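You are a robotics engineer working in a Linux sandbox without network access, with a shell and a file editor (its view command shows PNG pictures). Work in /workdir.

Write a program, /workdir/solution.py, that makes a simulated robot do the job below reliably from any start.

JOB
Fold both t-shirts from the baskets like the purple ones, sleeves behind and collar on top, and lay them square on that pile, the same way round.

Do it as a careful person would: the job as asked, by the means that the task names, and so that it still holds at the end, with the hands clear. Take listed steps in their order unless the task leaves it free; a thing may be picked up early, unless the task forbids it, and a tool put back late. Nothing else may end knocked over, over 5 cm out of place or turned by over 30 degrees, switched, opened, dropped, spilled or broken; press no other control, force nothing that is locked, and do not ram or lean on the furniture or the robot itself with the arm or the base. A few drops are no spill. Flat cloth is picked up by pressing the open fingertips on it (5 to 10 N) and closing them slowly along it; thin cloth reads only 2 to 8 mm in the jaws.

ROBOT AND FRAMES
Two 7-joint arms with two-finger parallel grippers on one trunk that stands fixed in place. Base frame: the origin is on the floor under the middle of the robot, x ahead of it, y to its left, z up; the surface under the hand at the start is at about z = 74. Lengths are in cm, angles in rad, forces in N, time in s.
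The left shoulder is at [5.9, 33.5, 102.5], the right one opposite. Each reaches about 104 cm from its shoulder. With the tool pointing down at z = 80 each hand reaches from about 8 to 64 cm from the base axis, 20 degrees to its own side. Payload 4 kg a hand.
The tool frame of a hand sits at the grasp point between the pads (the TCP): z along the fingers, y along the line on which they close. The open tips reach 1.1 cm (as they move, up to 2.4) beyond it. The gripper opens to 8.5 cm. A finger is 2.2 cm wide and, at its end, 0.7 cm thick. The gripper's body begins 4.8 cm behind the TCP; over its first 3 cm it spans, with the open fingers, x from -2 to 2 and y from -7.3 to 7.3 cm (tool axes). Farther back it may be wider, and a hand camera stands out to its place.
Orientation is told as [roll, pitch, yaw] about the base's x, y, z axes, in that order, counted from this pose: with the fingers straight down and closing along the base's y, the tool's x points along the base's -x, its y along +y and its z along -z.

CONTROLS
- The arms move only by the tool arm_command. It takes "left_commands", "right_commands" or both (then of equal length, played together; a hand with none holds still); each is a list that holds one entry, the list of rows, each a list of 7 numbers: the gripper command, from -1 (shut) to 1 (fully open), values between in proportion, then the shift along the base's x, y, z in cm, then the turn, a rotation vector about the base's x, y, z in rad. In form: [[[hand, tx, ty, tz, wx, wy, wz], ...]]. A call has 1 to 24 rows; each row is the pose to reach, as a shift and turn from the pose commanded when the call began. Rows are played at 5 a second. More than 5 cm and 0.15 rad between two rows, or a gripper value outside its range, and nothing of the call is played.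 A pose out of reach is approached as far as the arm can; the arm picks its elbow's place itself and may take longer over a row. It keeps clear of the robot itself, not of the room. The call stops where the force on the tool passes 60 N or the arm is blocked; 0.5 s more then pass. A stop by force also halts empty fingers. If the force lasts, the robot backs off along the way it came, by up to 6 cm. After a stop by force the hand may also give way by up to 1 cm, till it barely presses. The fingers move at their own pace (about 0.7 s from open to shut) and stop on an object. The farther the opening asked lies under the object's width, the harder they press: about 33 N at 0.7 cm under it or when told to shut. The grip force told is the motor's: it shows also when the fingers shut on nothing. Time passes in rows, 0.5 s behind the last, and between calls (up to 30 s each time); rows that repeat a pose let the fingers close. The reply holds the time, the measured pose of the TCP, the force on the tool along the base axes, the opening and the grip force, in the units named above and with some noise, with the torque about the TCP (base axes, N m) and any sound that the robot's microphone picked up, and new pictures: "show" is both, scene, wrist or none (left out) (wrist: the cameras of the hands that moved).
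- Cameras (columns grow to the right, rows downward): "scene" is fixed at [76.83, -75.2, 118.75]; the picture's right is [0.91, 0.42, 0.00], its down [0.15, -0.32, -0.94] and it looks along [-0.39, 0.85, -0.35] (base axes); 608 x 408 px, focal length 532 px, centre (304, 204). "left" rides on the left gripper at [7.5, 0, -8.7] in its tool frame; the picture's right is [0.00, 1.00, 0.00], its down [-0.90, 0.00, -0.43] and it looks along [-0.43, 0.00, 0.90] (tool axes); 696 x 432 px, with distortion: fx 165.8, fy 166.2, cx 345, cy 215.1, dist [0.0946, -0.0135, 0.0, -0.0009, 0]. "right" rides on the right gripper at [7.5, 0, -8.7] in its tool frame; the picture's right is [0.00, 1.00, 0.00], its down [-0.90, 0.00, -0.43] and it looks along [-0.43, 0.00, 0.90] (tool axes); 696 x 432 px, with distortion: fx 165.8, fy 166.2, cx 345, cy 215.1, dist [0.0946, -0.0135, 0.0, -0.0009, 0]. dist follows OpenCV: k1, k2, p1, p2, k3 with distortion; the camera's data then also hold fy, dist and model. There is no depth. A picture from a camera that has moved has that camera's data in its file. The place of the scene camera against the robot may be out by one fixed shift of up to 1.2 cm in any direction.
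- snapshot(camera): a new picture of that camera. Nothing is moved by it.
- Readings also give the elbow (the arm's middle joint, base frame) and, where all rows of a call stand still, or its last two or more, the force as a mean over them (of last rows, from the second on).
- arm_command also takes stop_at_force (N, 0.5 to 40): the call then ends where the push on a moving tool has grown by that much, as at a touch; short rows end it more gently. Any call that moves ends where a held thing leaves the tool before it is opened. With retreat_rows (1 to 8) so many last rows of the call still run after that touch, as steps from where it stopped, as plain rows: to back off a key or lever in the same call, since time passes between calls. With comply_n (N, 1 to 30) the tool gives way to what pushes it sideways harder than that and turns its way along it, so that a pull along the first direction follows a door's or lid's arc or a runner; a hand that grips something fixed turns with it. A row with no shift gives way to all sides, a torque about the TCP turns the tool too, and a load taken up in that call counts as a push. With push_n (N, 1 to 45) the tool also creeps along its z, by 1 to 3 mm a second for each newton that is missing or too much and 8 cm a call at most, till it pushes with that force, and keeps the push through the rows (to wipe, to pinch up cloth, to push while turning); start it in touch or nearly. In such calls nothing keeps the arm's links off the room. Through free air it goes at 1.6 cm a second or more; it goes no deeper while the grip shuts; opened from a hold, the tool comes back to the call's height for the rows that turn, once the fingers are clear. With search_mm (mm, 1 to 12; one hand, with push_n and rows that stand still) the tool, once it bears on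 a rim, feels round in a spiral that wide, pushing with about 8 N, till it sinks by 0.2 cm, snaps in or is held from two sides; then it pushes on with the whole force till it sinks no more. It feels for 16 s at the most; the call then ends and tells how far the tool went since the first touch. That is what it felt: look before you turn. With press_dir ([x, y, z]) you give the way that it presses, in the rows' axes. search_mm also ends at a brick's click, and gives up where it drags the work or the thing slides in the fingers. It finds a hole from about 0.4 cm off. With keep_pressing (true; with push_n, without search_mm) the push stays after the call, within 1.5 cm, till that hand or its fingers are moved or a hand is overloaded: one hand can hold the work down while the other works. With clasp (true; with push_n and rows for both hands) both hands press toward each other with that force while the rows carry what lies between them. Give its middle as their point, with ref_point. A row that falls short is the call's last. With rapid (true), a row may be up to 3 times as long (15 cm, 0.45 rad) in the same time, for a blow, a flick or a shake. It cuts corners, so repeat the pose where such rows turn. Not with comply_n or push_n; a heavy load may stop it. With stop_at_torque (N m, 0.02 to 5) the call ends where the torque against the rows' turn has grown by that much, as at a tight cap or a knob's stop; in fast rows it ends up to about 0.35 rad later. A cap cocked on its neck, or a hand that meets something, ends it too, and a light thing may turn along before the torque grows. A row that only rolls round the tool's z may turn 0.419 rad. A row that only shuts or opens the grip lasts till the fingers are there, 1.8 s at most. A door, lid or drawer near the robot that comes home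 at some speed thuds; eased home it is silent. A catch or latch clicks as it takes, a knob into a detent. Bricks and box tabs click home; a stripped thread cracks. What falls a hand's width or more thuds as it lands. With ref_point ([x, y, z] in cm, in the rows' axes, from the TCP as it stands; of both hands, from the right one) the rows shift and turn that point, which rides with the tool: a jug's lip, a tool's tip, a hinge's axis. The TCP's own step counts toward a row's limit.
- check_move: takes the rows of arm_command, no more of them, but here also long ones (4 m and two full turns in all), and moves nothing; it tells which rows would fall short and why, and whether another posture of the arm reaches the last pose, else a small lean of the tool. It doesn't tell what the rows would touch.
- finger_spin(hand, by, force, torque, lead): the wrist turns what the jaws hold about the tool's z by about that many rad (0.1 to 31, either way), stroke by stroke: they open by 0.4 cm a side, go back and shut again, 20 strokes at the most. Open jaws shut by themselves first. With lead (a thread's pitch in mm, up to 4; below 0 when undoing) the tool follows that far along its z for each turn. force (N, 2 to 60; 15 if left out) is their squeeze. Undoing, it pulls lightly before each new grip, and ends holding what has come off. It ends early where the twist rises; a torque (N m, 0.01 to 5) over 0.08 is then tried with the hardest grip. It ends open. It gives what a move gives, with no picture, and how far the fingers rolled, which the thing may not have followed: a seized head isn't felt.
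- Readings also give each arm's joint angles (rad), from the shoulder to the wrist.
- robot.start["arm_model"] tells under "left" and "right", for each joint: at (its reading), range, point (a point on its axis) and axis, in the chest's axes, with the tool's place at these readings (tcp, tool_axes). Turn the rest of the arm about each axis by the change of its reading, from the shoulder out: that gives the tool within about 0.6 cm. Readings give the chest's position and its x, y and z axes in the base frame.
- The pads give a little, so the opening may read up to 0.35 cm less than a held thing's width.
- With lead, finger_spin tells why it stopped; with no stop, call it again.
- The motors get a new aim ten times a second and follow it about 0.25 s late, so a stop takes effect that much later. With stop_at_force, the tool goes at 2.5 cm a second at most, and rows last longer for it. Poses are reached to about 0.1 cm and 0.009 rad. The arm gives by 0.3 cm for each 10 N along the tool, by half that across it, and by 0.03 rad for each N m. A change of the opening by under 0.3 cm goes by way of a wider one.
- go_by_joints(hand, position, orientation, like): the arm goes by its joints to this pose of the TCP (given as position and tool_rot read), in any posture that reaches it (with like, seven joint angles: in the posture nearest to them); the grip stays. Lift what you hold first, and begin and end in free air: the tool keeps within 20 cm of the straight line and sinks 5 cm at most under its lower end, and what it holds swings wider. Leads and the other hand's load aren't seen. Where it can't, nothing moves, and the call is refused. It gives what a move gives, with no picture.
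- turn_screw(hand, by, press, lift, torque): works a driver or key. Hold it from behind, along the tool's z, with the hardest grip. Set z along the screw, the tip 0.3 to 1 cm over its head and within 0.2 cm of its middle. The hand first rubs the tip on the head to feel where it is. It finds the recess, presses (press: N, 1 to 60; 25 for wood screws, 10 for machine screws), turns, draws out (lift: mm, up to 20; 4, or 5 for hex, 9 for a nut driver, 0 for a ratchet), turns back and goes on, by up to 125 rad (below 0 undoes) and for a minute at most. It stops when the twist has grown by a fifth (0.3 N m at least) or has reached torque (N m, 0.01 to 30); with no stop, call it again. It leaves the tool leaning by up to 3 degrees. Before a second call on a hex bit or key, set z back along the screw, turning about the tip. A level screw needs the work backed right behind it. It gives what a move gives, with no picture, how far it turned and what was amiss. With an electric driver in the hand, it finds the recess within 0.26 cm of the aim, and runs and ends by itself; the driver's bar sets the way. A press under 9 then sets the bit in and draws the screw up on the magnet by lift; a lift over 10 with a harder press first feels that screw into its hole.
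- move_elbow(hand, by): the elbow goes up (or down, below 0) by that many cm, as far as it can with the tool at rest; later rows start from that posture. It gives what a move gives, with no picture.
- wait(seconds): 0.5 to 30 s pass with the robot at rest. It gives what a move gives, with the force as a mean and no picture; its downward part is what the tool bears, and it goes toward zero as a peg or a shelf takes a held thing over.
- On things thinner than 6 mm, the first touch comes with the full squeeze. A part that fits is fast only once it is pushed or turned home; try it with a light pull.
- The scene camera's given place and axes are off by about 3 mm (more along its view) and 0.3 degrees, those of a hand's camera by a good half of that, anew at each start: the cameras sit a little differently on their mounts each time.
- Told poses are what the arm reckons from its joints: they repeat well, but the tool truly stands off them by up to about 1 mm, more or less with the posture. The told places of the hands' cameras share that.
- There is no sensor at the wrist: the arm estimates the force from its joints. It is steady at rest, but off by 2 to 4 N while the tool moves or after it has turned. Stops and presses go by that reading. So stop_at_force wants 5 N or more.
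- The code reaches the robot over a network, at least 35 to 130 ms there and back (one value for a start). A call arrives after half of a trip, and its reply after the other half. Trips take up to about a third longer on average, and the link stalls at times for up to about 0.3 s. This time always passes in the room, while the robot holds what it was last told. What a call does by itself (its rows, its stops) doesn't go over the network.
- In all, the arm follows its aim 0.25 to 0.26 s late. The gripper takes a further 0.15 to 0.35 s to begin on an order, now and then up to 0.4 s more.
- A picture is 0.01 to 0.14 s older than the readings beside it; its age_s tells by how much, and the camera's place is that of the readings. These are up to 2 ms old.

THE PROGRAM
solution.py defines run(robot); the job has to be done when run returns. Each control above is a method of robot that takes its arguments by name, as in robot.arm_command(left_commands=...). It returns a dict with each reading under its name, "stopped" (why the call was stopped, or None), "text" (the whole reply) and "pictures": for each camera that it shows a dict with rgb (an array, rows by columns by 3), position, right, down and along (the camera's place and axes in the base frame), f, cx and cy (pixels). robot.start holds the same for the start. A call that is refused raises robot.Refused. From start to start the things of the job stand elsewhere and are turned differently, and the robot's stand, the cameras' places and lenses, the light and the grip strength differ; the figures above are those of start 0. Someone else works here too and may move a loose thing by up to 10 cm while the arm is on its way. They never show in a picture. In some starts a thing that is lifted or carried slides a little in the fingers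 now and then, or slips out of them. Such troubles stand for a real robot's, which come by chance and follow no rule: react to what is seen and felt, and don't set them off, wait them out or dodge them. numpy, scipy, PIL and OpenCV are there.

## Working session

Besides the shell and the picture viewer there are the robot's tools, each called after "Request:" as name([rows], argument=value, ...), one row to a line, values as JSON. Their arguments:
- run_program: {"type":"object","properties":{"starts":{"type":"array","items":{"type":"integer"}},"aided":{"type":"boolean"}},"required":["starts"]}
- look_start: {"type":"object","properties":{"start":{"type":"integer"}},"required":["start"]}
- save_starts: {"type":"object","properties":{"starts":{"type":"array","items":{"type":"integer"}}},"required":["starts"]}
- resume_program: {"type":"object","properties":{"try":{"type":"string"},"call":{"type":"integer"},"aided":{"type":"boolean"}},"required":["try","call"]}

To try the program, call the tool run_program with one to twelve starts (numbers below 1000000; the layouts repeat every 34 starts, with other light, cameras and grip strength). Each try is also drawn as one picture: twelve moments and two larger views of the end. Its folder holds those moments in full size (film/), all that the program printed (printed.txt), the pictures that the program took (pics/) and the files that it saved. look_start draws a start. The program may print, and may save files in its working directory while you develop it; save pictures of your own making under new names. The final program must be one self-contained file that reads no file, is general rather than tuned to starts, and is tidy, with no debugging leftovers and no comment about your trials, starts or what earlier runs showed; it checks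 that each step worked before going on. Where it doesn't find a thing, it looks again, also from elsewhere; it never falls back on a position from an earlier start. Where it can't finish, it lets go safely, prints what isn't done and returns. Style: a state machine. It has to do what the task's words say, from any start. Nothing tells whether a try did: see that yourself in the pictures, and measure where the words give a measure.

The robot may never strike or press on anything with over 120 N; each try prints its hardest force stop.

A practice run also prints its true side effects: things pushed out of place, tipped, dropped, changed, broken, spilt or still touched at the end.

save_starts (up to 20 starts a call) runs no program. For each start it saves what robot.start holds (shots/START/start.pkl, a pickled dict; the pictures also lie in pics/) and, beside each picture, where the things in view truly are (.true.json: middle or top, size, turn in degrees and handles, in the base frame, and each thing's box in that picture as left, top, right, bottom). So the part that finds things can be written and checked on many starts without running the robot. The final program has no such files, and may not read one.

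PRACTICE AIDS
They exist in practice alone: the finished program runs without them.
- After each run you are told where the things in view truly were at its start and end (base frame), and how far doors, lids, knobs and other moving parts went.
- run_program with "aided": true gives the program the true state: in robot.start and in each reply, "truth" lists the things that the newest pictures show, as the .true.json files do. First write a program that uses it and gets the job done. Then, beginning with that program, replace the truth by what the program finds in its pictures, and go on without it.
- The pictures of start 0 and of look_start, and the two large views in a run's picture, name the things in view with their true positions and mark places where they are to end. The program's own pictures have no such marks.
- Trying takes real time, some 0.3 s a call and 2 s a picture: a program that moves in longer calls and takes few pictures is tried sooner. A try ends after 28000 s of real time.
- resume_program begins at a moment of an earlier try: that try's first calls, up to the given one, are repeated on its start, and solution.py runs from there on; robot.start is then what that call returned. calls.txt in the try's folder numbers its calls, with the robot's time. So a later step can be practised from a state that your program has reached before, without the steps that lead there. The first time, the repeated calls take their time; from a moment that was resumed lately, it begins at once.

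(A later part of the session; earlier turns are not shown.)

```bash
cd /workdir; cat src/p0_head.py; cat src/p2_arms.py
```

```text
"""Folds the two t-shirts from the baskets and lays them on the purple pile.

Each shirt is drawn out of its basket, spread face down between the baskets with its collar toward
the robot, folded in from both sides and once across, and turned over onto the pile with both hands.
The right-hand basket is slid aside for room, and the pile is slid within reach of both hands; both
are put back. Lengths are in cm and angles in degrees, in the robot's base frame.
"""
from contextlib import suppress
from dataclasses import dataclass, replace
from itertools import permutations

import cv2
import numpy as np
from scipy.spatial.transform import Rotation

HANDS = ("left", "right")
SIDE = {"left": 1.0, "right": -1.0}
OTHER = {"left": "right", "right": "left"}

TABLE, TABLE_DEPTH = 74.0, 70.0
BASKET_SIZE, BASKET_TOP = (23.5, 28.0), 78.0
PILE_SIZE, PILE_TOP = (22.9, 18.9), 78.2
SHIRT_WIDTH, SHIRT_LENGTH, FOLDED_HEIGHT = 31.5, 43.0, 3.0


class Trouble(Exception):
    """A step did not go as it should have."""


# ---------------------------------------------------------------- plane geometry

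def vec(*values):
    return np.array(values, float)


def length(v):
    return np.linalg.norm(v, axis=-1)


def unit(v):
    return v / np.maximum(length(v), 1e-9)[..., None]


def heading(v):
    return np.degrees(np.arctan2(v[..., 1], v[..., 0]))


def towards(angle):
    return np.stack([np.cos(np.radians(angle)), np.sin(np.radians(angle))], -1)


def wrap(angle, period=360.0):
    return (angle + period / 2) % period - period / 2


def rotated(points, angle):
    return points[..., :1] * towards(angle) + points[..., 1:2] * towards(angle + 90)


def combinations(*axes):
    return np.stack(np.meshgrid(*axes, indexing="ij"), -1).reshape(-1, len(axes)).astype(float)


@dataclass(frozen=True)
class Box:
    """An upright block on the table. Its own first axis points along angle."""
    centre: np.ndarray
    angle: float = 0.0
    size: tuple = (0.0, 0.0)
    top: float = TABLE

    def local(self, points):
        return rotated(points[..., :2] - self.centre, -self.angle)

    def point(self, along, across):
        return self.centre + rotated(vec(along, across), self.angle)

    def corners(self):
        return self.centre + rotated(combinations((-0.5, 0.5), (-0.5, 0.5)) * self.size, self.angle)

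    def distance(self, points):
        """How far points of the plane or of space lie outside the block; below zero inside it."""
        beyond = np.abs(self.local(points)) - np.divide(self.size, 2)
        beyond = np.concatenate([beyond, points[..., 2:] - self.top], -1)
        return length(np.maximum(beyond, 0)) + np.minimum(beyond.max(-1), 0)

    def walls(self):
        (long, wide), thickness = self.size, 0.6
        ends = [(self.point(side * (long - thickness) / 2, 0), (thickness, wide)) for side in (-1, 1)]
        flanks = [(self.point(0, side * (wide - thickness) / 2), (long, thickness)) for side in (-1, 1)]
        return [replace(self, centre=centre, size=size) for centre, size in ends + flanks]


# ---------------------------------------------------------------- hand poses
# A pose is a row of seven numbers: the place of the shut fingertips (3), the way and angle by which the
# fingers point away from straight down (2), the yaw, and the opening. At yaw 0 the camera is on the
# side away from the robot and the jaws close along y.

PLACE, TILT, YAW, WIDTH = slice(0, 3), slice(3, 5), 5, 6
UPRIGHT = np.array([1, 1, 1, 0, 0, 1, 1])
OPEN, TIP_BEYOND_TCP, PAD_HALF_WIDTH = 8.5, 2.4, 1.1
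UPPER_ARM, FOREARM, WRIST_TO_TIP, ELBOW_ROOM = 42.1, 31.4, 33.4, 8.5
CAMERA = vec(7.5, 0, -11.1)
DOWN, TOLD_ZERO = np.diag([1.0, -1.0, -1.0]), np.diag([-1.0, 1.0, -1.0])

# Balls that fill a hand: toward the camera, sideways, share of the opening added to that, behind the tip, radius.
FINGER_BALLS = np.array([(0, 0.3, 0.5, 0.9, 0.8), (0, 0.6, 0.5, 3.0, 1.1), (1.1, 0.8, 0.5, 4.8, 0.9),
                         (-1.1, 0.8, 0.5, 4.8, 0.9), (0, 2.5, 0.5, 5.2, 0.8), (0, 4.0, 0.35, 7.0, 0.8),
                         (0, 5.4, 0.12, 8.8, 0.9)])
BODY_BALLS = np.array([(0, 0, 0, 13.0, 3.8), (0, 0, 0, 19.0, 4.2), (0, 0, 0, 26.0, 4.7),
                       (0, 0, 0, WRIST_TO_TIP, 4.9), (7.5, 0, 0, 11.8, 2.4)])
HAND_BALLS = np.vstack([FINGER_BALLS, FINGER_BALLS * (1, -1, -1, 1, 1), BODY_BALLS])
BALL_RADII = np.concatenate([HAND_BALLS[:, 4], np.full(7, 4.9)])
BULKY, ELBOW = np.r_[6, 13:len(BALL_RADII)], len(HAND_BALLS) + 3


def pose(xy, z, yaw=0.0, width=0.0, tilt=(0.0, 0.0)):
    return vec(xy[0], xy[1], z, tilt[0], tilt[1], yaw, width)


def changed(q, shift=(0.0, 0.0), rise=0.0, z=None, width=None, turn=0.0):
    q = q + vec(*shift, rise, 0, 0, turn, 0)
    q[..., TILT] = rotated(q[..., TILT], turn)
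    q[..., 2] = q[..., 2] if z is None else z
    q[..., WIDTH] = q[..., WIDTH] if width is None else width
    return q


def swing(tilt):
    return Rotation.from_rotvec(np.stack([tilt[..., 1], -tilt[..., 0], 0 * tilt[..., 0]], -1), degrees=True)


def tool_axes(q):
    spin = Rotation.from_rotvec(q[..., YAW, None] * vec(0, 0, 1), degrees=True)
    return (swing(q[..., TILT]) * spin).as_matrix() @ DOWN


def oriented(q, axes):
    """The pose with these tool axes, its yaw kept within half a turn of what it was."""
    along = axes[:, 2]
    tilt = unit(along[:2]) * np.degrees(np.arctan2(length(along[:2]), -along[2]))
    yaw = heading(swing(tilt).inv().apply(axes[:, 0]))
    return pose(q, q[2], q[YAW] + wrap(yaw - q[YAW]), q[WIDTH], tilt)


def pitched(q, way, angle):
    """The pose swung about a level axis so that the fingers point further toward a direction."""
    return oriented(q, swing(way * angle).as_matrix() @ tool_axes(q))


def variations(q, tilts, turns, costs):
    poses = np.tile(q, (len(tilts), 1))
    poses[:, TILT] += tilts
    poses[:, YAW] += turns
    return poses, costs


def free_options(q):
    """Ways to have the fingertips at a place in the air, and how far each strays from the wished pose."""
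    angle, way, turn = combinations(np.r_[0:30:3, 30:110:5], np.arange(0, 360, 15), (0, -25, 25, -50, 50)).T
    return variations(q, angle[:, None] * towards(way), turn, angle + 1.2 * np.abs(turn))


def pinch_options(xy, z, yaw, width, lean=0.0, twist_cost=0.8):
    """Ways to stand on a place with the jaws level; lean is the wished tilt toward yaw."""
    twist, flip, extra, askew = combinations(np.arange(-90, 91, 10), (0, 180, -180), np.arange(-63, 64, 3), (0, -6, 6)).T
    tilts = extra[:, None] * towards(yaw + twist) + askew[:, None] * towards(yaw + twist + 90)
    costs = np.abs(extra - lean) + twist_cost * np.abs(twist) + 2.5 * np.abs(askew) + 0.06 * np.abs(yaw + flip)
    poses, costs = variations(pose(xy, z, yaw, width), tilts, twist + flip, costs)
    poses[:, 2] += PAD_HALF_WIDTH * np.sin(np.radians(length(tilts)))
    return poses, costs


def view_options(xy, z, height=47.0):
    """Ways to have a hand's camera look down on a place, with the place clear of the fingers in the picture."""
    ahead, aside, lower = combinations(np.arange(-12, 61, 4), np.arange(-40, 41, 5), (0, 6, 12)).T
    slant = np.column_stack([ahead, aside])
    poses, costs = variations(pose(xy, z + height, 0, OPEN, (9, 0)), slant, 0, length(slant) + 1.2 * lower)
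    poses[:, :2] -= ((height - lower) * np.tan(np.radians(length(slant))))[:, None] * unit(slant)
    poses[:, PLACE] -= tool_axes(poses) @ CAMERA + lower[:, None] * vec(0, 0, 1)
    return poses, costs


def foresee_elbow(model, joints, rows):
    """The elbow's place in the chest's axes after each of some rows, as the arm follows them by least joint motion."""
    points, axes, places, first = np.array(model["point"]), unit(np.array(model["axis"])), [], None
    for row in np.repeat(rows, 3, 0):
        turn, shift, chain = np.eye(3), np.zeros(3), []
        for point, axis, spin in zip(points, axes, Rotation.from_rotvec(axes * (joints - model["at"])[:, None]).as_matrix()):
            chain.append((turn @ point + shift, turn @ axis))
            turn, shift = turn @ spin, shift + turn @ (point - spin @ point)
        (pivots, hinges), tcp = np.swapaxes(chain, 0, 1), turn @ model["tcp"] + shift
        first = first or (tcp, turn)
        twist = Rotation.from_rotvec(row[4:]) * Rotation.from_matrix(first[1] @ turn.T)
        jacobian = np.vstack([np.cross(hinges, tcp - pivots).T, 30 * hinges.T])
        error = np.concatenate([first[0] + row[1:4] - tcp, 30 * twist.as_rotvec()])
        joints = joints + jacobian.T @ np.linalg.solve(jacobian @ jacobian.T + 0.5 * np.eye(6), error)
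        places.append(pivots[3])
    return np.array(places[2::3])


class Arms:
    """Chooses poses that are within reach and clear of things, and moves the hands through them."""

    def __init__(self, robot):
        self.robot, start = robot, robot.start
        chest = vec(*start["chest position"])
        self.shoulder = {hand: chest + start["arm_model"][hand]["point"][1] for hand in HANDS}
        self.trunk = [Box(chest[:2], 0.0, (6, 6), 300.0)] + [Box(at[:2], 0.0, (11, 11), at[2] + 6) for at in self.shoulder.values()]
        self.wall, self.obstacles, self.at = np.inf, [], {hand: pose((0, 0), 0, width=OPEN) for hand in HANDS}
        self.read(start)

    def bearing(self, hand, point):
        return heading(point[..., :2] - self.shoulder[hand][:2])

    def read(self, reply):
        """Takes the poses from a reply; the wrist's joints tell how far each hand is wound round."""
        self.reply = reply
        for hand in HANDS:
            axes = Rotation.from_euler("xyz", reply[hand + "_tool_rot"]).as_matrix() @ TOLD_ZERO
            tip = reply[hand + "_position"] + TIP_BEYOND_TCP * axes[:, 2]
            twist, bend, roll = reply[hand + "_joint angles"][4:]
            yaw = self.bearing(hand, tip) - SIDE[hand] * np.degrees(roll + twist * np.cos(bend))
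            self.at[hand] = oriented(pose(tip, tip[2], yaw, self.at[hand][WIDTH]), axes)

    def holds(self, hand):
        return self.at[hand][WIDTH] == 0 and self.reply[hand + "_gripper_width"] > 0.08

    def posture(self, hand, poses):
        """For each pose: the centres of the balls that fill the arm, elbow up, and how far it overstrains it."""
        axes, shoulder = tool_axes(poses), self.shoulder[hand]
        ahead, aside, share, behind = HAND_BALLS[:, :4].T
        local = np.stack(np.broadcast_arrays(ahead, aside + share * poses[:, WIDTH, None], -behind), -1)
        balls = poses[:, None, PLACE] + local @ axes.transpose(0, 2, 1)
        wrist = poses[:, PLACE] - WRIST_TO_TIP * axes[..., 2] - shoulder
        span, out = length(wrist), length(wrist[:, :2])
        cosine = (span ** 2 + UPPER_ARM ** 2 - FOREARM ** 2) / (2 * span * UPPER_ARM)
        slope = np.arctan2(wrist[:, 2], out) + np.arccos(np.clip(cosine, -1, 1))
        elbow = UPPER_ARM * np.column_stack([np.cos(slope)[:, None] * unit(wrist[:, :2]), np.sin(slope)])
        links = [elbow * part for part in (0.4, 0.6, 0.8, 1.0)] + [elbow + (wrist - elbow) * part for part in (0.25, 0.5, 0.75)]
        bend = np.arccos(np.clip((unit(wrist - elbow) * axes[..., 2]).sum(-1), -1, 1))
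        roll = np.abs(poses[:, YAW] - self.bearing(hand, poses))
        excess = [span - 71.3, 0.02 * (span - 66.0), 32.0 - span, 6 * (slope - 1.43), 30 * (bend - 1.85), 0.2 * (roll - 150)]
        return np.concatenate([balls, shoulder + np.stack(links, 1)], 1), np.maximum(excess, 0).sum(0)

    def hindrance(self, hand, poses):
        balls, strain = self.posture(hand, poses)
        clearance = (balls[..., 2] - BALL_RADII - TABLE + 0.9).clip(max=1.0)
        for box in self.trunk + self.obstacles:
            near = box.distance(balls[0, 0, :2]) < 45
            clearance = np.minimum(clearance, box.distance(balls) - BALL_RADII) if near else clearance
        return balls, 50 * strain + (10 * (1.0 - clearance) + 30 * np.maximum(-clearance, 0)).sum(-1)

    @staticmethod
    def crowding(balls, others):
        gaps = length(balls[:, BULKY, None] - others[BULKY]) - BALL_RADII[BULKY, None] - BALL_RADII[BULKY]
        least = gaps.min((1, 2))
        return 6 * np.maximum(6.0 - least, 0) + 40 * np.maximum(3.0 - least, 0)

    def choose(self, options, others=None):
        """The best of each hand's (poses, costs), and what they cost together."""
        balls, costs, picked = {}, {}, {}
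        for hand in HANDS:
            poses, wish = options.get(hand, ((others or self.at)[hand][None], 0.0))
            balls[hand], hindrance = self.hindrance(hand, poses)
            costs[hand] = wish + hindrance * (hand in options)
            picked[hand] = costs[hand].argmin()
        for share in (0.3, 1.0, 1.0):
            for hand in options:
                worthy = np.argsort(costs[hand])[:1200]
                crowding = self.crowding(balls[hand][worthy], balls[OTHER[hand]][picked[OTHER[hand]]])
                picked[hand] = worthy[(costs[hand][worthy] + share * crowding).argmin()]
        total = sum(costs[hand][picked[hand]] for hand in HANDS)
        total += self.crowding(balls["left"][[picked["left"]]], balls["right"][picked["right"]])[0]
        return {hand: options[hand][0][picked[hand]] for hand in options}, total

    def eased(self, wishes):
        """Poses in the air, tilted and turned from the wished ones only as far as reach and room demand."""
        poses, cost = self.choose({hand: (q[None], 0.0) for hand, q in wishes.items()})
        return poses if cost < 3 else self.choose({hand: free_options(q) for hand, q in wishes.items()})[0]

    def row(self, hand, q):
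        (old, new), axes = (self.at[hand], q), tool_axes(np.array([self.at[hand], q]))
        shift = new[PLACE] - old[PLACE] - TIP_BEYOND_TCP * (axes[1, :, 2] - axes[0, :, 2])
        turn = Rotation.from_matrix(axes[1] @ axes[0].T).as_rotvec()
        return [float(value) for value in (np.clip(2 * q[WIDTH] / OPEN - 1, -1, 1), *shift, *turn)]

    def commands(self, stations):
        return {hand + "_commands": [[self.row(hand, station[hand]) for station in stations]] for hand in stations[0]}

    def rows_along(self, path, step, turn_step, least):
        """The stations of a path cut into rows; each comes with the number of stations passed by then."""
        rows, here = [], self.at
        for index, there in enumerate(path):
            count = least
            for hand in there:
                turns = Rotation.from_matrix(tool_axes(np.linspace(here[hand], there[hand], 7)))
                turn = 6 * (turns[1:] * turns[:-1].inv()).magnitude().max()
                count = max(count, int(np.ceil(max(length(there[hand][PLACE] - here[hand][PLACE]) / step, turn / turn_step))))
            for k in range(1, count + 1):
                rows.append(({hand: here[hand] + (q - here[hand]) * k / count for hand, q in there.items()}, index + (k == count)))
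            here = there
        return rows

    def rows_clear_of_wall(self, stations):
        """How many of these rows can be played before the left elbow comes too near the wall."""
        if "left" not in stations[0]:
            return len(stations)
        rows = np.array([self.row("left", station["left"]) for station in stations])
        elbows = foresee_elbow(self.robot.start["arm_model"]["left"], np.array(self.reply["left_joint angles"]), rows)
        too_near = elbows[:, 1] > max(self.wall - ELBOW_ROOM, self.reply["left_elbow"][1] + 0.6)
        return too_near.argmax() if too_near.any() else len(stations)

    def move(self, path, step=4.4, least_rows=1, **options):
        """Moves through a list of stations, each a pose for the same hand or hands."""
        while path:
            stations, passed = zip(*self.rows_along(path, step, 0.14, least_rows)[:24])
            count = self.rows_clear_of_wall(stations)
            if count < min(len(stations), 3):
                self.read(self.robot.move_elbow(hand="left", by=15))
                count = self.rows_clear_of_wall(stations)
            if count == 0:
                raise Trouble("the left elbow would meet the wall")
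            reply, last = self.robot.arm_command(**self.commands(stations[:count]), show="none", **options), stations[count - 1]
            self.at.update({hand: q.copy() for hand, q in last.items()})
            self.read(reply)
            if reply["stopped"]:
                raise Trouble(reply["stopped"])
            if max(length(self.at[hand][PLACE] - q[PLACE]) for hand, q in last.items()) > (6.0 if "push_n" in options else 2.5):
                raise Trouble("a hand fell short of its pose")
            path = path[passed[count - 1]:]

    def can_follow(self, path):
        stations = [station for station, _ in self.rows_along(path, 100.0, 1.5, 1)][:24]
        try:
            return "short" not in self.robot.check_move(**self.commands(stations))["text"]
        except self.robot.Refused:
            return True

    def plan(self, choices, route):
        """Of several sets of options, the best poses for which the robot can follow the route; and its paths."""
        ranked, first = [self.choose(options) for options in choices], None
        for _ in range(6):
            index = int(np.argmin([cost for _, cost in ranked]))
            picked = ranked[index][0]
            paths = route(picked)
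            first = first or (picked, paths)
            if self.can_follow(sum(paths, [])):
                return picked, paths
            choices[index] = {hand: (poses, costs + 80 * (length(poses[:, 3:6] - picked[hand][3:6]) < 16))
                              for hand, (poses, costs) in choices[index].items()}
            ranked[index] = self.choose(choices[index])
        return first

    def suited(self, hand, options, *moves):
        """Options, charged also for how they would fare after each of some moves (shift, turn)."""
        poses, costs = options
        worthy = np.argsort(costs + self.hindrance(hand, poses)[1])[:2500]
        poses, costs = poses[worthy], costs[worthy]
        return poses, costs + sum(self.hindrance(hand, changed(poses, shift, turn=turn))[1] for shift, turn in moves)

    def windable(self, hand, options, xy, turn):
        """Options, charged where the wrist could not go on to turn that far on the way to a place."""
        poses, costs = options
        return poses, costs + 5 * np.maximum(np.abs(poses[:, YAW] + turn - self.bearing(hand, xy)) - 125, 0)

    def lifted(self, poses, height):
        return self.eased({hand: changed(q, z=max(q[2], height)) for hand, q in poses.items()})

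    def through(self, start, wishes):
        """A path in the air from a station through wished ones, eased at every 14 cm or 40 degrees."""
        path = [start]
        for wish in wishes:
            here, there = path[-1], self.eased(wish)
            legs = max(np.ceil(max(length((q - here[hand])[PLACE]) / 14, length((q - here[hand])[3:6]) / 40))
                       for hand, q in there.items())
            path += [self.eased({hand: here[hand] + (q - here[hand]) * k / legs for hand, q in there.items()})
                     for k in range(1, int(legs))]
            path.append(there)
        return path[1:]

    def way_to(self, goals, height):
        """A path from where the hands are to their goals, by way of a safe height."""
        lifted = lambda poses: {hand: changed(poses[hand], z=max(poses[hand][2], height)) for hand in goals}
        low = lambda poses: min(poses[hand][2] for hand in goals) < height - 1
        return self.through(self.at, [lifted(self.at)] * int(low(self.at)) + [lifted(goals)]) + [goals] * int(low(goals))

    def straighten(self, hand):
        """Brings back up an elbow that has drifted to the side."""
        q = self.at[hand]
        elbow = self.posture(hand, q[None])[0][0, ELBOW]
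        if length(elbow - self.reply[hand + "_elbow"]) > 4.0 or abs(self.reply[hand + "_joint angles"][2]) > 0.7:
            way = self.bearing(hand, q[PLACE] - WRIST_TO_TIP * tool_axes(q)[:, 2])
            like = np.radians([-SIDE[hand] * way, 30, 0, 85, 0, 70, SIDE[hand] * wrap(way - q[YAW])])
            self.read(self.robot.go_by_joints(hand=hand, position=self.reply[hand + "_position"],
                                              orientation=self.reply[hand + "_tool_rot"], like=like.tolist()))

    def pictures(self, hands=HANDS):
        return [self.robot.snapshot(camera=hand)["pictures"][hand] for hand in hands]
```

```bash
cd /workdir; for n in 699 702 698 712; do echo == $n; cat runs/027_start$n/printed.txt | head -30; done; head -5 runs/027_start699/calls.txt; wc -l runs/027_start{699,702}/calls.txt; ls runs/027_start699 runs/027_start699/pics | head -50
```

```text
== 699
stack: a hand fell short of its pose
stack: a hand fell short of its pose
Not done: folding and stacking 1 of the 2 shirts, sliding the right-hand basket back, the last look at the pile
== 702
return_pile: the left elbow would meet the wall
return_pile: the left elbow would meet the wall
return_pile: the left elbow would meet the wall
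return_pile: the left elbow would meet the wall
return_pile: the left elbow would meet the wall
return_pile: the left elbow would meet the wall
return_pile: the left elbow would meet the wall
return_pile: the left elbow would meet the wall
return_pile: the left elbow would meet the wall
return_pile: the left elbow would meet the wall
return_pile: the left elbow would meet the wall
return_pile: the left elbow would meet the wall
return_pile: the left elbow would meet the wall
return_pile: the left elbow would meet the wall
return_pile: the left elbow would meet the wall
return_pile: the left elbow would meet the wall
return_pile: the left elbow would meet the wall
return_pile: the left elbow would meet the wall
return_pile: the left elbow would meet the wall
return_pile: the left elbow would meet the wall
return_pile: the left elbow would meet the wall
return_pile: the left elbow would meet the wall
return_pile: the left elbow would meet the wall
return_pile: the left elbow would meet the wall
return_pile: the left elbow would meet the wall
Not done: folding and stacking 1 of the 2 shirts, sliding the right-hand basket back, the last look at the pile
== 698
Both shirts lie folded on the pile.
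== 712
Both shirts lie folded on the pile.
1 5.5 s arm_command
2 6.3 s arm_command
3 8.3 s go_by_joints
4 8.4 s snapshot
5 8.5 s snapshot
  827 runs/027_start699/calls.txt
  335 runs/027_start702/calls.txt
 1162 total
runs/027_start699:
calls.txt
film
film.png
pics
printed.txt
solution.py

runs/027_start699/pics:
000_left.json
000_left.png
000_right.json
000_right.png
000_scene.json
000_scene.png
005_left.json
005_left.png
006_right.json
006_right.png
010_right.json
010_right.png
019_right.json
019_right.png
023_left.json
023_left.png
041_left.json
041_left.png
042_right.json
042_right.png
056_left.json
056_left.png
057_right.json
057_right.png
071_left.json
071_left.png
072_right.json
072_right.png
084_left.json
084_left.png
085_right.json
085_right.png
096_left.json
096_left.png
097_right.json
097_right.png
110_left.json
110_left.png
111_right.json
111_right.png
114_left.json
```

```bash
cd /workdir; sed -n 286,450p src/p3_job.py; cat dev/lib.py dev/t7.py dev/lay.py | head -150
```

```text
        if self.pile_fetched:
            top = end = vec(max(self.front + 16, 36), self.middle)
        at = lambda xy, z, share=1.0: {hand: pose(xy, z, q[YAW] + turn * share)}
        lifted = np.maximum(q[:2], (38, -np.inf))
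        wishes = [{hand: changed(q, z=max(q[2], 98))}, at(lifted, 128, 0.2), at((lifted + top) / 2, 128, 0.7), at(top, 124),
                  at(end, TABLE + (7 if self.pile_fetched else 2))]
        return self.arms.through({hand: q}, wishes)

    def lay_by_one_end(self):
        arms, shirt = self.arms, self.shirt
        tips = shirt.tips()
        tip = tips[(length(tips - shirt.centre) - 8 * (tips[:, 0] < self.front + 2)
                    - 0.5 * np.maximum(tips[:, 0] - 85, 0)).argmax()]
        hand = min(HANDS, key=lambda hand: length(tip - arms.shoulder[hand][:2]))
        turn = wrap(CONE_HEADING - heading(shirt.outward(tip)))
        turns = lambda yaw: turn + 360 * np.round((arms.bearing(hand, vec(self.near + 20, self.middle)) - yaw - turn) / 360)
        poses, costs = self.tip_options(tip)
        options = arms.windable(hand, (poses, costs), vec(self.near + 20, self.middle), turns(poses[:, YAW]))
        self.go_to({OTHER[hand]: self.parked(OTHER[hand])})
        self.carry([{hand: options}], lambda grips: self.hanging_route(hand, grips[hand], turns(grips[hand][YAW])))
        return self.drop_ends([hand], [2])

    def drop_ends(self, hands, credits):
        """Lets go and notes where; a credit tells how often that end of the shirt may yet be taken again."""
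        self.ends = [(self.arms.at[hand][:2], credit) for hand, credit in zip(hands, credits)]
        self.let_go(hands)
        return self.return_pile if self.pile_fetched else self.inspect

    def next_ends(self):
        """The end of the shirt that is taken again, its credit, and the end that hung lowest."""
        tips = self.shirt.tips()
        if len(self.ends) == 1:
            (kept, credit), way = self.ends[0], towards(CONE_HEADING)
            spans = length(tips - kept)
            base = tips[spans > spans.max() - 7]
            lowest = base[(base @ rotated(way, 90.0)).argmax()]
        else:
            (first, _), (second, _) = self.ends
            lowest = tips[np.abs((tips - first) @ rotated(unit(second - first), 90.0)).argmax()]
            kept, credit = max(self.ends, key=lambda end: length(end[0] - lowest) + 30 * (end[1] > 0))
        around = self.shirt.outline[length(self.shirt.outline - kept) < 6]
        if len(around) == 0:
            self.ends = []
            raise Trouble("the shirt does not lie where it was let go")
        return around[(around @ unit(kept - self.shirt.centre)).argmax()], credit, lowest

    def pair_route(self, grips, turn, stations):
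        """Takes two held points along stations (middle, height, distance apart), their line turning at first."""
        left, right = (grips[hand][:2] for hand in HANDS)
        lifted = {hand: changed(q, rise=12) for hand, q in grips.items()}
        first, z, apart = stations[0]
        halfway = ((left + right) / 4 + first / 2, (z + TABLE + 12) / 2, min(apart, length(left - right)))
        wishes = [lifted]
        for share, (centre, z, apart) in [(0.5, halfway)] + [(1.0, station) for station in stations]:
            half = apart / 2 * towards(heading(left - right) + share * turn)
            wishes.append({hand: changed(q, centre + SIDE[hand] * half - q[:2], z=z, turn=share * turn)
                           for hand, q in grips.items()})
        return wishes

    def lay_by_two_ends(self):
        """Hangs the shirt between an end that was held before and the end that then hung lowest."""
        kept, credit, lowest = self.next_ends()
        points = dict(zip(HANDS, sorted((kept, lowest), key=lambda point: -point[1])))
        apart, turn = length(kept - lowest) - 1.0, wrap(90 - heading(points["left"] - points["right"]))
        if apart < 30:
            return self.lay_by_one_end
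        at = lambda ahead, z, most=99: (vec(self.near + ahead, self.middle), z, min(apart, most))
        stations = [at(28, 114), at(37, 110), at(20, 93), at(5, 80, 41)]

        def route(grips):
            wishes = self.pair_route(grips, turn, stations)
            return self.arms.through(grips, wishes[:1] + [{hand: q * UPRIGHT for hand, q in wish.items()} for wish in wishes[1:]])

        ends = {hand: vec(self.near + 20, self.middle + 20 * SIDE[hand]) for hand in HANDS}
        self.carry([{hand: self.arms.windable(hand, self.tip_options(points[hand]), ends[hand], turn) for hand in HANDS}], route)
        return self.drop_ends(HANDS, [credit - 1 if points[hand] is kept else 2 for hand in HANDS])

    def lay_by_hem(self):
        """Hangs the shirt from its hem and lays it flat; if the hands would have to cross, a quarter turn comes first."""
        hem, arms = self.hem, self.arms
        turn = wrap(180 * self.face_up - hem.angle)
        crossing = abs(turn) > 112
        way = -1 if self.face_up != crossing else 1
        corners = {hand: hem.point(-PINCH_INSET, way * SIDE[hand] * (hem.size[1] / 2 - PINCH_INSET + 0.3)) for hand in HANDS}
        if crossing:
            turn, x, y = wrap(turn + 180) - 90, max(self.near + 22, 57), min(self.middle + 13, max(self.middle + 7, 42))
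            stations = [(vec(x, y - 3), 118), (vec(x, y), 105), (vec(x, max(y - 29, self.middle - 18)), TABLE + 1.8)]
        else:
            profile = ((4, 119), (-1, 117), (10, 106.5), (23, 93.5), (35, 82), (40, 77), (42.5, TABLE + 1.6))
            stations = [(vec(self.near + ahead, self.middle), z) for ahead, z in profile]

        def route(grips):
            apart = np.clip(length(grips["left"][:2] - grips["right"][:2]) + 0.8, 27.0, 29.0)
            return arms.through(grips, self.pair_route(grips, turn, [(*station, apart) for station in stations]))

        yaw, options = wrap(hem.angle + 90 * (way < 0), 180), {}
        for hand, corner in corners.items():
            last = stations[-1][0] + rotated(corner - hem.centre, turn)
            options[hand] = arms.suited(hand, pinch_options(corner, TABLE, yaw, PINCH_WIDTH, twist_cost=0.4), (last - corner, turn))
        self.hem_lays, self.face_up = self.hem_lays + 1, False
        self.carry([options], route)
        self.face_up = crossing and way > 0
        return self.drop_ends(HANDS, [2, 2])

    # ------------------------------------------------------------ folding

    def fold(self, points, angle, travels, way, lean, height):
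        """Pinches two points and turns the cloth over, each point going its own distance in one direction."""
        arms = self.arms

        def travel_of(q):
            """Jaws that close across the way of the fold leave a loop, which takes up cloth; too short a flap springs back."""
            index = length(np.subtract(points, q[:2])).argmin()
            travel = travels[index] - 2 * (q[:2] - points[index]) @ way
            loop = np.interp(abs(wrap(q[YAW] + 90 - heading(way), 180)), (8, 52), (0, 4.8))
            return max(travel - loop, min(travel, SHORTEST_FLAP))

        def turned_over(grips):
            return {hand: pitched(changed(q, way * travel_of(q), height), -way, max(lean + q[TILT] @ way, 0))
                    for hand, q in grips.items()}

        def route(grips):
            ends = arms.eased(turned_over(grips))
            arc = lambda hand, turned: changed(grips[hand] + (ends[hand] - grips[hand]) * (1 - np.cos(turned)) / 2,
                                               rise=0.36 * travel_of(grips[hand]) * np.sin(turned))
            return [arms.eased({hand: arc(hand, turned) for hand in HANDS}) for turned in np.pi * np.arange(1, 6) / 6] + [ends]

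        choices = []
        for order in permutations((0, 1)):
            options = {hand: arms.suited(hand, pinch_options(points[index], TABLE, angle, PINCH_WIDTH),
                                         (way * (travels[index] - 3), 0))
                       for hand, index in zip(HANDS, order)}
            at_end = arms.choose({hand: free_options(q) for hand, q in turned_over(arms.choose(options)[0]).items()})[1]
            choices.append({hand: (poses, costs + at_end / 2) for hand, (poses, costs) in options.items()})
        self.ends = []
        self.let_go(self.carry(choices, route, step=2.5))

    def leeway(self):
        """How far a measure may be off; a little more is let pass with each new beginning."""
        return min(1.7 + 0.25 * self.restarts, 2.5)

    def fold_sides(self):
        """Folds each side with its sleeve onto the back, a little further at the hem so that it will not show."""
        body, folds = self.body, FOLDED_WIDTHS / 2 + 0.2
        stations = vec(12.0, body.size[0] - 2.5) - body.size[0] / 2
        for side, end in ((1, 1), (-1, 0)):
            reaches = side * self.shirt.extents(body, 0, stations)[end] - PINCH_INSET
            at = lambda reaches: body.centre + rotated(np.column_stack([stations, side * reaches]), body.angle)
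            for box in [self.pile, *self.baskets.values()]:
                reaches -= np.clip(3.4 - box.distance(at(reaches)), 0, 6)
            self.fold(at(reaches), body.angle, 2 * (reaches - folds) - SIDE_ALLOWANCE, -side * towards(body.angle + 90), 25.0, 1.6)
            self.shirt = self.see_shirt()
            errors = np.maximum(side * self.shirt.extents(body, 0, stations)[end] - folds, (-np.inf, 0))
            if np.abs(errors).max() > self.leeway() + 0.7:
                self.restarts += 1
                raise Trouble("a side did not fold where it should")
            folds = folds - 0.6 * errors
        return self.fold_across

    def fold_across(self):
        """Folds the lower half onto the upper."""
        strip = self.shirt.rectangle(self.body.angle)
        collar = self.shirt.extents(strip, 1, np.arange(-7.0, 7.1, 2.0))[0].min()
        along = strip.size[0] / 2 - PINCH_INSET
        sides = self.shirt.extents(strip, 0, [along - 1])[:, 0] + vec(2.7, -2.7)
import glob,pickle,time,sys,os
sys.path.insert(0,'/workdir/dev')
exec(''.join(open(f).read() for f in sorted(glob.glob('/workdir/src/p?_*.py'))))
from cam import loadpic
exec(open('/workdir/dev/lay.py').read())
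def img(view,S=None,layer=None):
    out=np.zeros(view.rgb.shape[1:],np.float32)
    for k in range(len(view.rgb))[::-1] if layer is None else [layer]: out[view.seen[k]]=view.rgb[k][view.seen[k]]
    return np.ascontiguousarray(out.clip(0,255).astype(np.uint8)[::-1,::-1,::-1])
def px(view,p):
    c=(np.asarray(p)[...,:2]-view.origin)/view.cell; H,W=view.points.shape[:2]
    return np.rint(np.stack([W-1-c[...,1],H-1-c[...,0]],-1)).astype(np.int32)
def dot(im,view,p,col,r=3): cv2.circle(im,tuple(int(v) for v in px(view,p)),r,col,-1)
def poly(im,view,P,col,closed=True): cv2.polylines(im,[px(view,P)],closed,col,1)
def sheet(ims,cols,S=None,out='/workdir/view/a.jpg'):
    if S: ims=[cv2.resize(i,(S,S),interpolation=cv2.INTER_AREA) for i in ims]
    while len(ims)%cols: ims.append(np.zeros_like(ims[0]))
    cv2.imwrite(out,np.vstack([np.hstack(ims[i:i+cols]) for i in range(0,len(ims),cols)]),[cv2.IMWRITE_JPEG_QUALITY,90])
def label(im,t,y=12): cv2.putText(im,str(t),(2,y),0,0.42,(0,0,255),1)
def call_pics(d):
    """call number -> picture file, for the snapshots of a run."""
    rec=pickle.load(open(d+'/rec.pkl','rb')); fs=[f for f in sorted(glob.glob(d+'/pics/*.png')) if not os.path.basename(f).startswith('000')]
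    return dict(zip([r[0] for r in rec if r[1]=='snapshot'],fs))
def states(d):
    return [(l[1:l.index(']')],int(l.split('#')[1].split()[0])) for l in open(d+'/log.txt') if l.startswith('[')]
import sys,glob,pickle,numpy as np
exec(''.join(open(f).read() for f in sorted(glob.glob('/workdir/src/p?_*.py')))); exec(open('/workdir/dev/lay.py').read())
np.set_printoptions(linewidth=200,precision=0,suppress=True)
class R: start=pickle.load(open('/workdir/shots/0/start.pkl','rb'))
def make(n):
    job=Job(R); a=job.arms; L=LAYOUT[n]; job.front,job.wall=L['x0'],L['pile'][1]+19.7; job.pile=Box(vec(*L['pile']),0.,PILE_SIZE,PILE_TOP)
    cb=Box(vec(*L['cb'][:2]),wrap(L['cb'][2]+90,180),BASKET_SIZE,BASKET_TOP); a.wall,job.near=job.wall,np.clip(30,job.front+2,job.front+6); job.middle=cb.corners()[:,1].min()-24
    job.baskets={'left':cb,'right':Box(vec(job.front+15,min(L['gb'][1],job.middle-38)),0.,BASKET_SIZE,BASKET_TOP)}
    job.package=Box(vec(job.near+11,job.middle),0.,(22,17.6),TABLE+4.5); job.note_obstacles(); return job
if __name__=='__main__':
    job=make(4); a=job.arms; pile=job.pile; leans=np.arange(-35,46,5)
    for h in HANDS:
        low=np.array([job.over_pile(pile,h,-9,pile.top+3.5,l,55) for l in leans]); print(h,a.hindrance(h,low)[1]); print(heading(low[:,TILT]),a.bearing(h,low)[0])
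    print(job.stacking(pile))
LAYOUT={0: {'cb': (53.7, 53.1, -90.0), 'gb': (62.2, -15.6, -104.0), 'pile': (84.5, 49.5), 'x0': 39.0}, 1: {'cb': (58.1, 41.5, -93.0), 'gb': (70.5, -26.8, -100.0), 'pile': (84.5, 39.5), 'x0': 39.0}, 2: {'cb': (60.1, 34.1, -101.0), 'gb': (60.1, -37.5, -82.0), 'pile': (89.5, 34.5), 'x0': 44.0}, 3: {'cb': (60.5, 36.5, -92.0), 'gb': (68.7, -34.6, -105), 'pile': (89.5, 34.5), 'x0': 44.0}, 4: {'cb': (39.6, 34.6, -95.0), 'gb': (49.6, -31.3, -102.0), 'pile': (69.5, 34.5), 'x0': 24.0}, 5: {'cb': (51.4, 38.2, -89.0), 'gb': (56.6, -35.5, -89.0), 'pile': (79.5, 34.5), 'x0': 34.0}, 6: {'cb': (59.3, 62.0, -87.0), 'gb': (68.5, -5.9, -84.0), 'pile': (89.5, 59.5), 'x0': 44.0}, 7: {'cb': (38.8, 71.0, -90.0), 'gb': (35.8, 6.9, -88.0), 'pile': (64.5, 69.5), 'x0': 19.0}, 8: {'cb': (60.3, 64.1, -90), 'gb': (71.6, -5.2, -92), 'pile': (89.5, 64.5), 'x0': 44.0}, 9: {'cb': (59.0, 33.0, -90.0), 'gb': (69.2, -34.5, -121.0), 'pile': (84.5, 29.5), 'x0': 39.0}, 10: {'cb': (61.4, 48.6, -79.0), 'gb': (60.7, -16.8, -77.0), 'pile': (89.5, 49.5), 'x0': 44.0}, 11: {'cb': (43.5, 36.1, -90.0), 'gb': (56.9, -31.3, -69), 'pile': (69.5, 34.5), 'x0': 24.0}, 12: {'cb': (44.2, 51.6, -98.0), 'gb': (49.9, -18.6, -89.0), 'pile': (74.5, 49.5), 'x0': 29.0}, 13: {'cb': (56.8, 60.9, -96.0), 'gb': (66.1, -9.9, -83.0), 'pile': (84.5, 59.5), 'x0': 39.0}, 14: {'cb': (56.4, 42.3, -89.0), 'gb': (72.2, -25.1, -110.0), 'pile': (84.5, 39.5), 'x0': 39.0}, 15: {'cb': (39.0, 70.8, -91.0), 'gb': (44.2, -2.1, -94.0), 'pile': (64.5, 69.5), 'x0': 19.0}, 16: {'cb': (51.0, 59.7, -84.0), 'gb': (60.3, -4.8, -98.0), 'pile': (79.5, 59.5), 'x0': 34.0}, 17: {'cb': (59.8, 56.5, -89.0), 'gb': (81.2, -15.6, -116), 'pile': (89.5, 54.5), 'x0': 44.0}, 18: {'cb': (65.3, 51.8, -94.0), 'gb': (85.7, -25.7, -87), 'pile': (94.5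, 49.5), 'x0': 49.0}, 19: {'cb': (56.1, 60.9, -77.0), 'gb': (69.9, -19.7, -106), 'pile': (84.5, 59.5), 'x0': 39.0}, 20: {'cb': (56.8, 41.3, -85.0), 'gb': (70.2, -30.2, -69), 'pile': (84.5, 39.5), 'x0': 39.0}, 21: {'cb': (60.5, 44.5, -99.0), 'gb': (80.2, -33.9, -74), 'pile': (89.5, 44.5), 'x0': 44.0}, 22: {'cb': (41.9, 37.0, -87.0), 'gb': (48.6, -40.4, -96.0), 'pile': (69.5, 34.5), 'x0': 24.0}, 23: {'cb': (38.6, 36.3, -86.0), 'gb': (41.5, -32.2, -95.0), 'pile': (69.5, 34.5), 'x0': 24.0}, 24: {'cb': (52.0, 47.9, -87.0), 'gb': (48.3, -25.6, -92.0), 'pile': (79.5, 44.5), 'x0': 34.0}, 25: {'cb': (56.9, 40.4, -89.0), 'gb': (74.7, -33.0, -63), 'pile': (84.5, 39.5), 'x0': 39.0}, 26: {'cb': (53.0, 63.3, -85.0), 'gb': (53.6, -5.1, -102.0), 'pile': (79.5, 64.5), 'x0': 34.0}, 27: {'cb': (60.5, 34.2, -102.0), 'gb': (82.0, -38.9, -118), 'pile': (89.5, 34.5), 'x0': 44.0}, 28: {'cb': (52.5, 35.5, -94.0), 'gb': (56.6, -28.3, -111.0), 'pile': (79.5, 34.5), 'x0': 34.0}, 29: {'cb': (44.8, 40.1, -90.0), 'gb': (60.0, -38.7, -118), 'pile': (74.5, 39.5), 'x0': 29.0}, 30: {'cb': (36.9, 78.6, -81.0), 'gb': (40.2, 9.9, -90.0), 'pile': (64.5, 79.5), 'x0': 19.0}, 31: {'cb': (40.0, 35.1, -86.0), 'gb': (44.3, -38.6, -101.0), 'pile': (69.5, 34.5), 'x0': 24.0}, 32: {'cb': (58.9, 55.4, -94.0), 'gb': (72.3, -16.8, -76), 'pile': (89.5, 54.5), 'x0': 44.0}, 33: {'cb': (43.2, 34.9, -93.0), 'gb': (47.7, -40.6, -67.0), 'pile': (69.5, 34.5), 'x0': 24.0}}
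```

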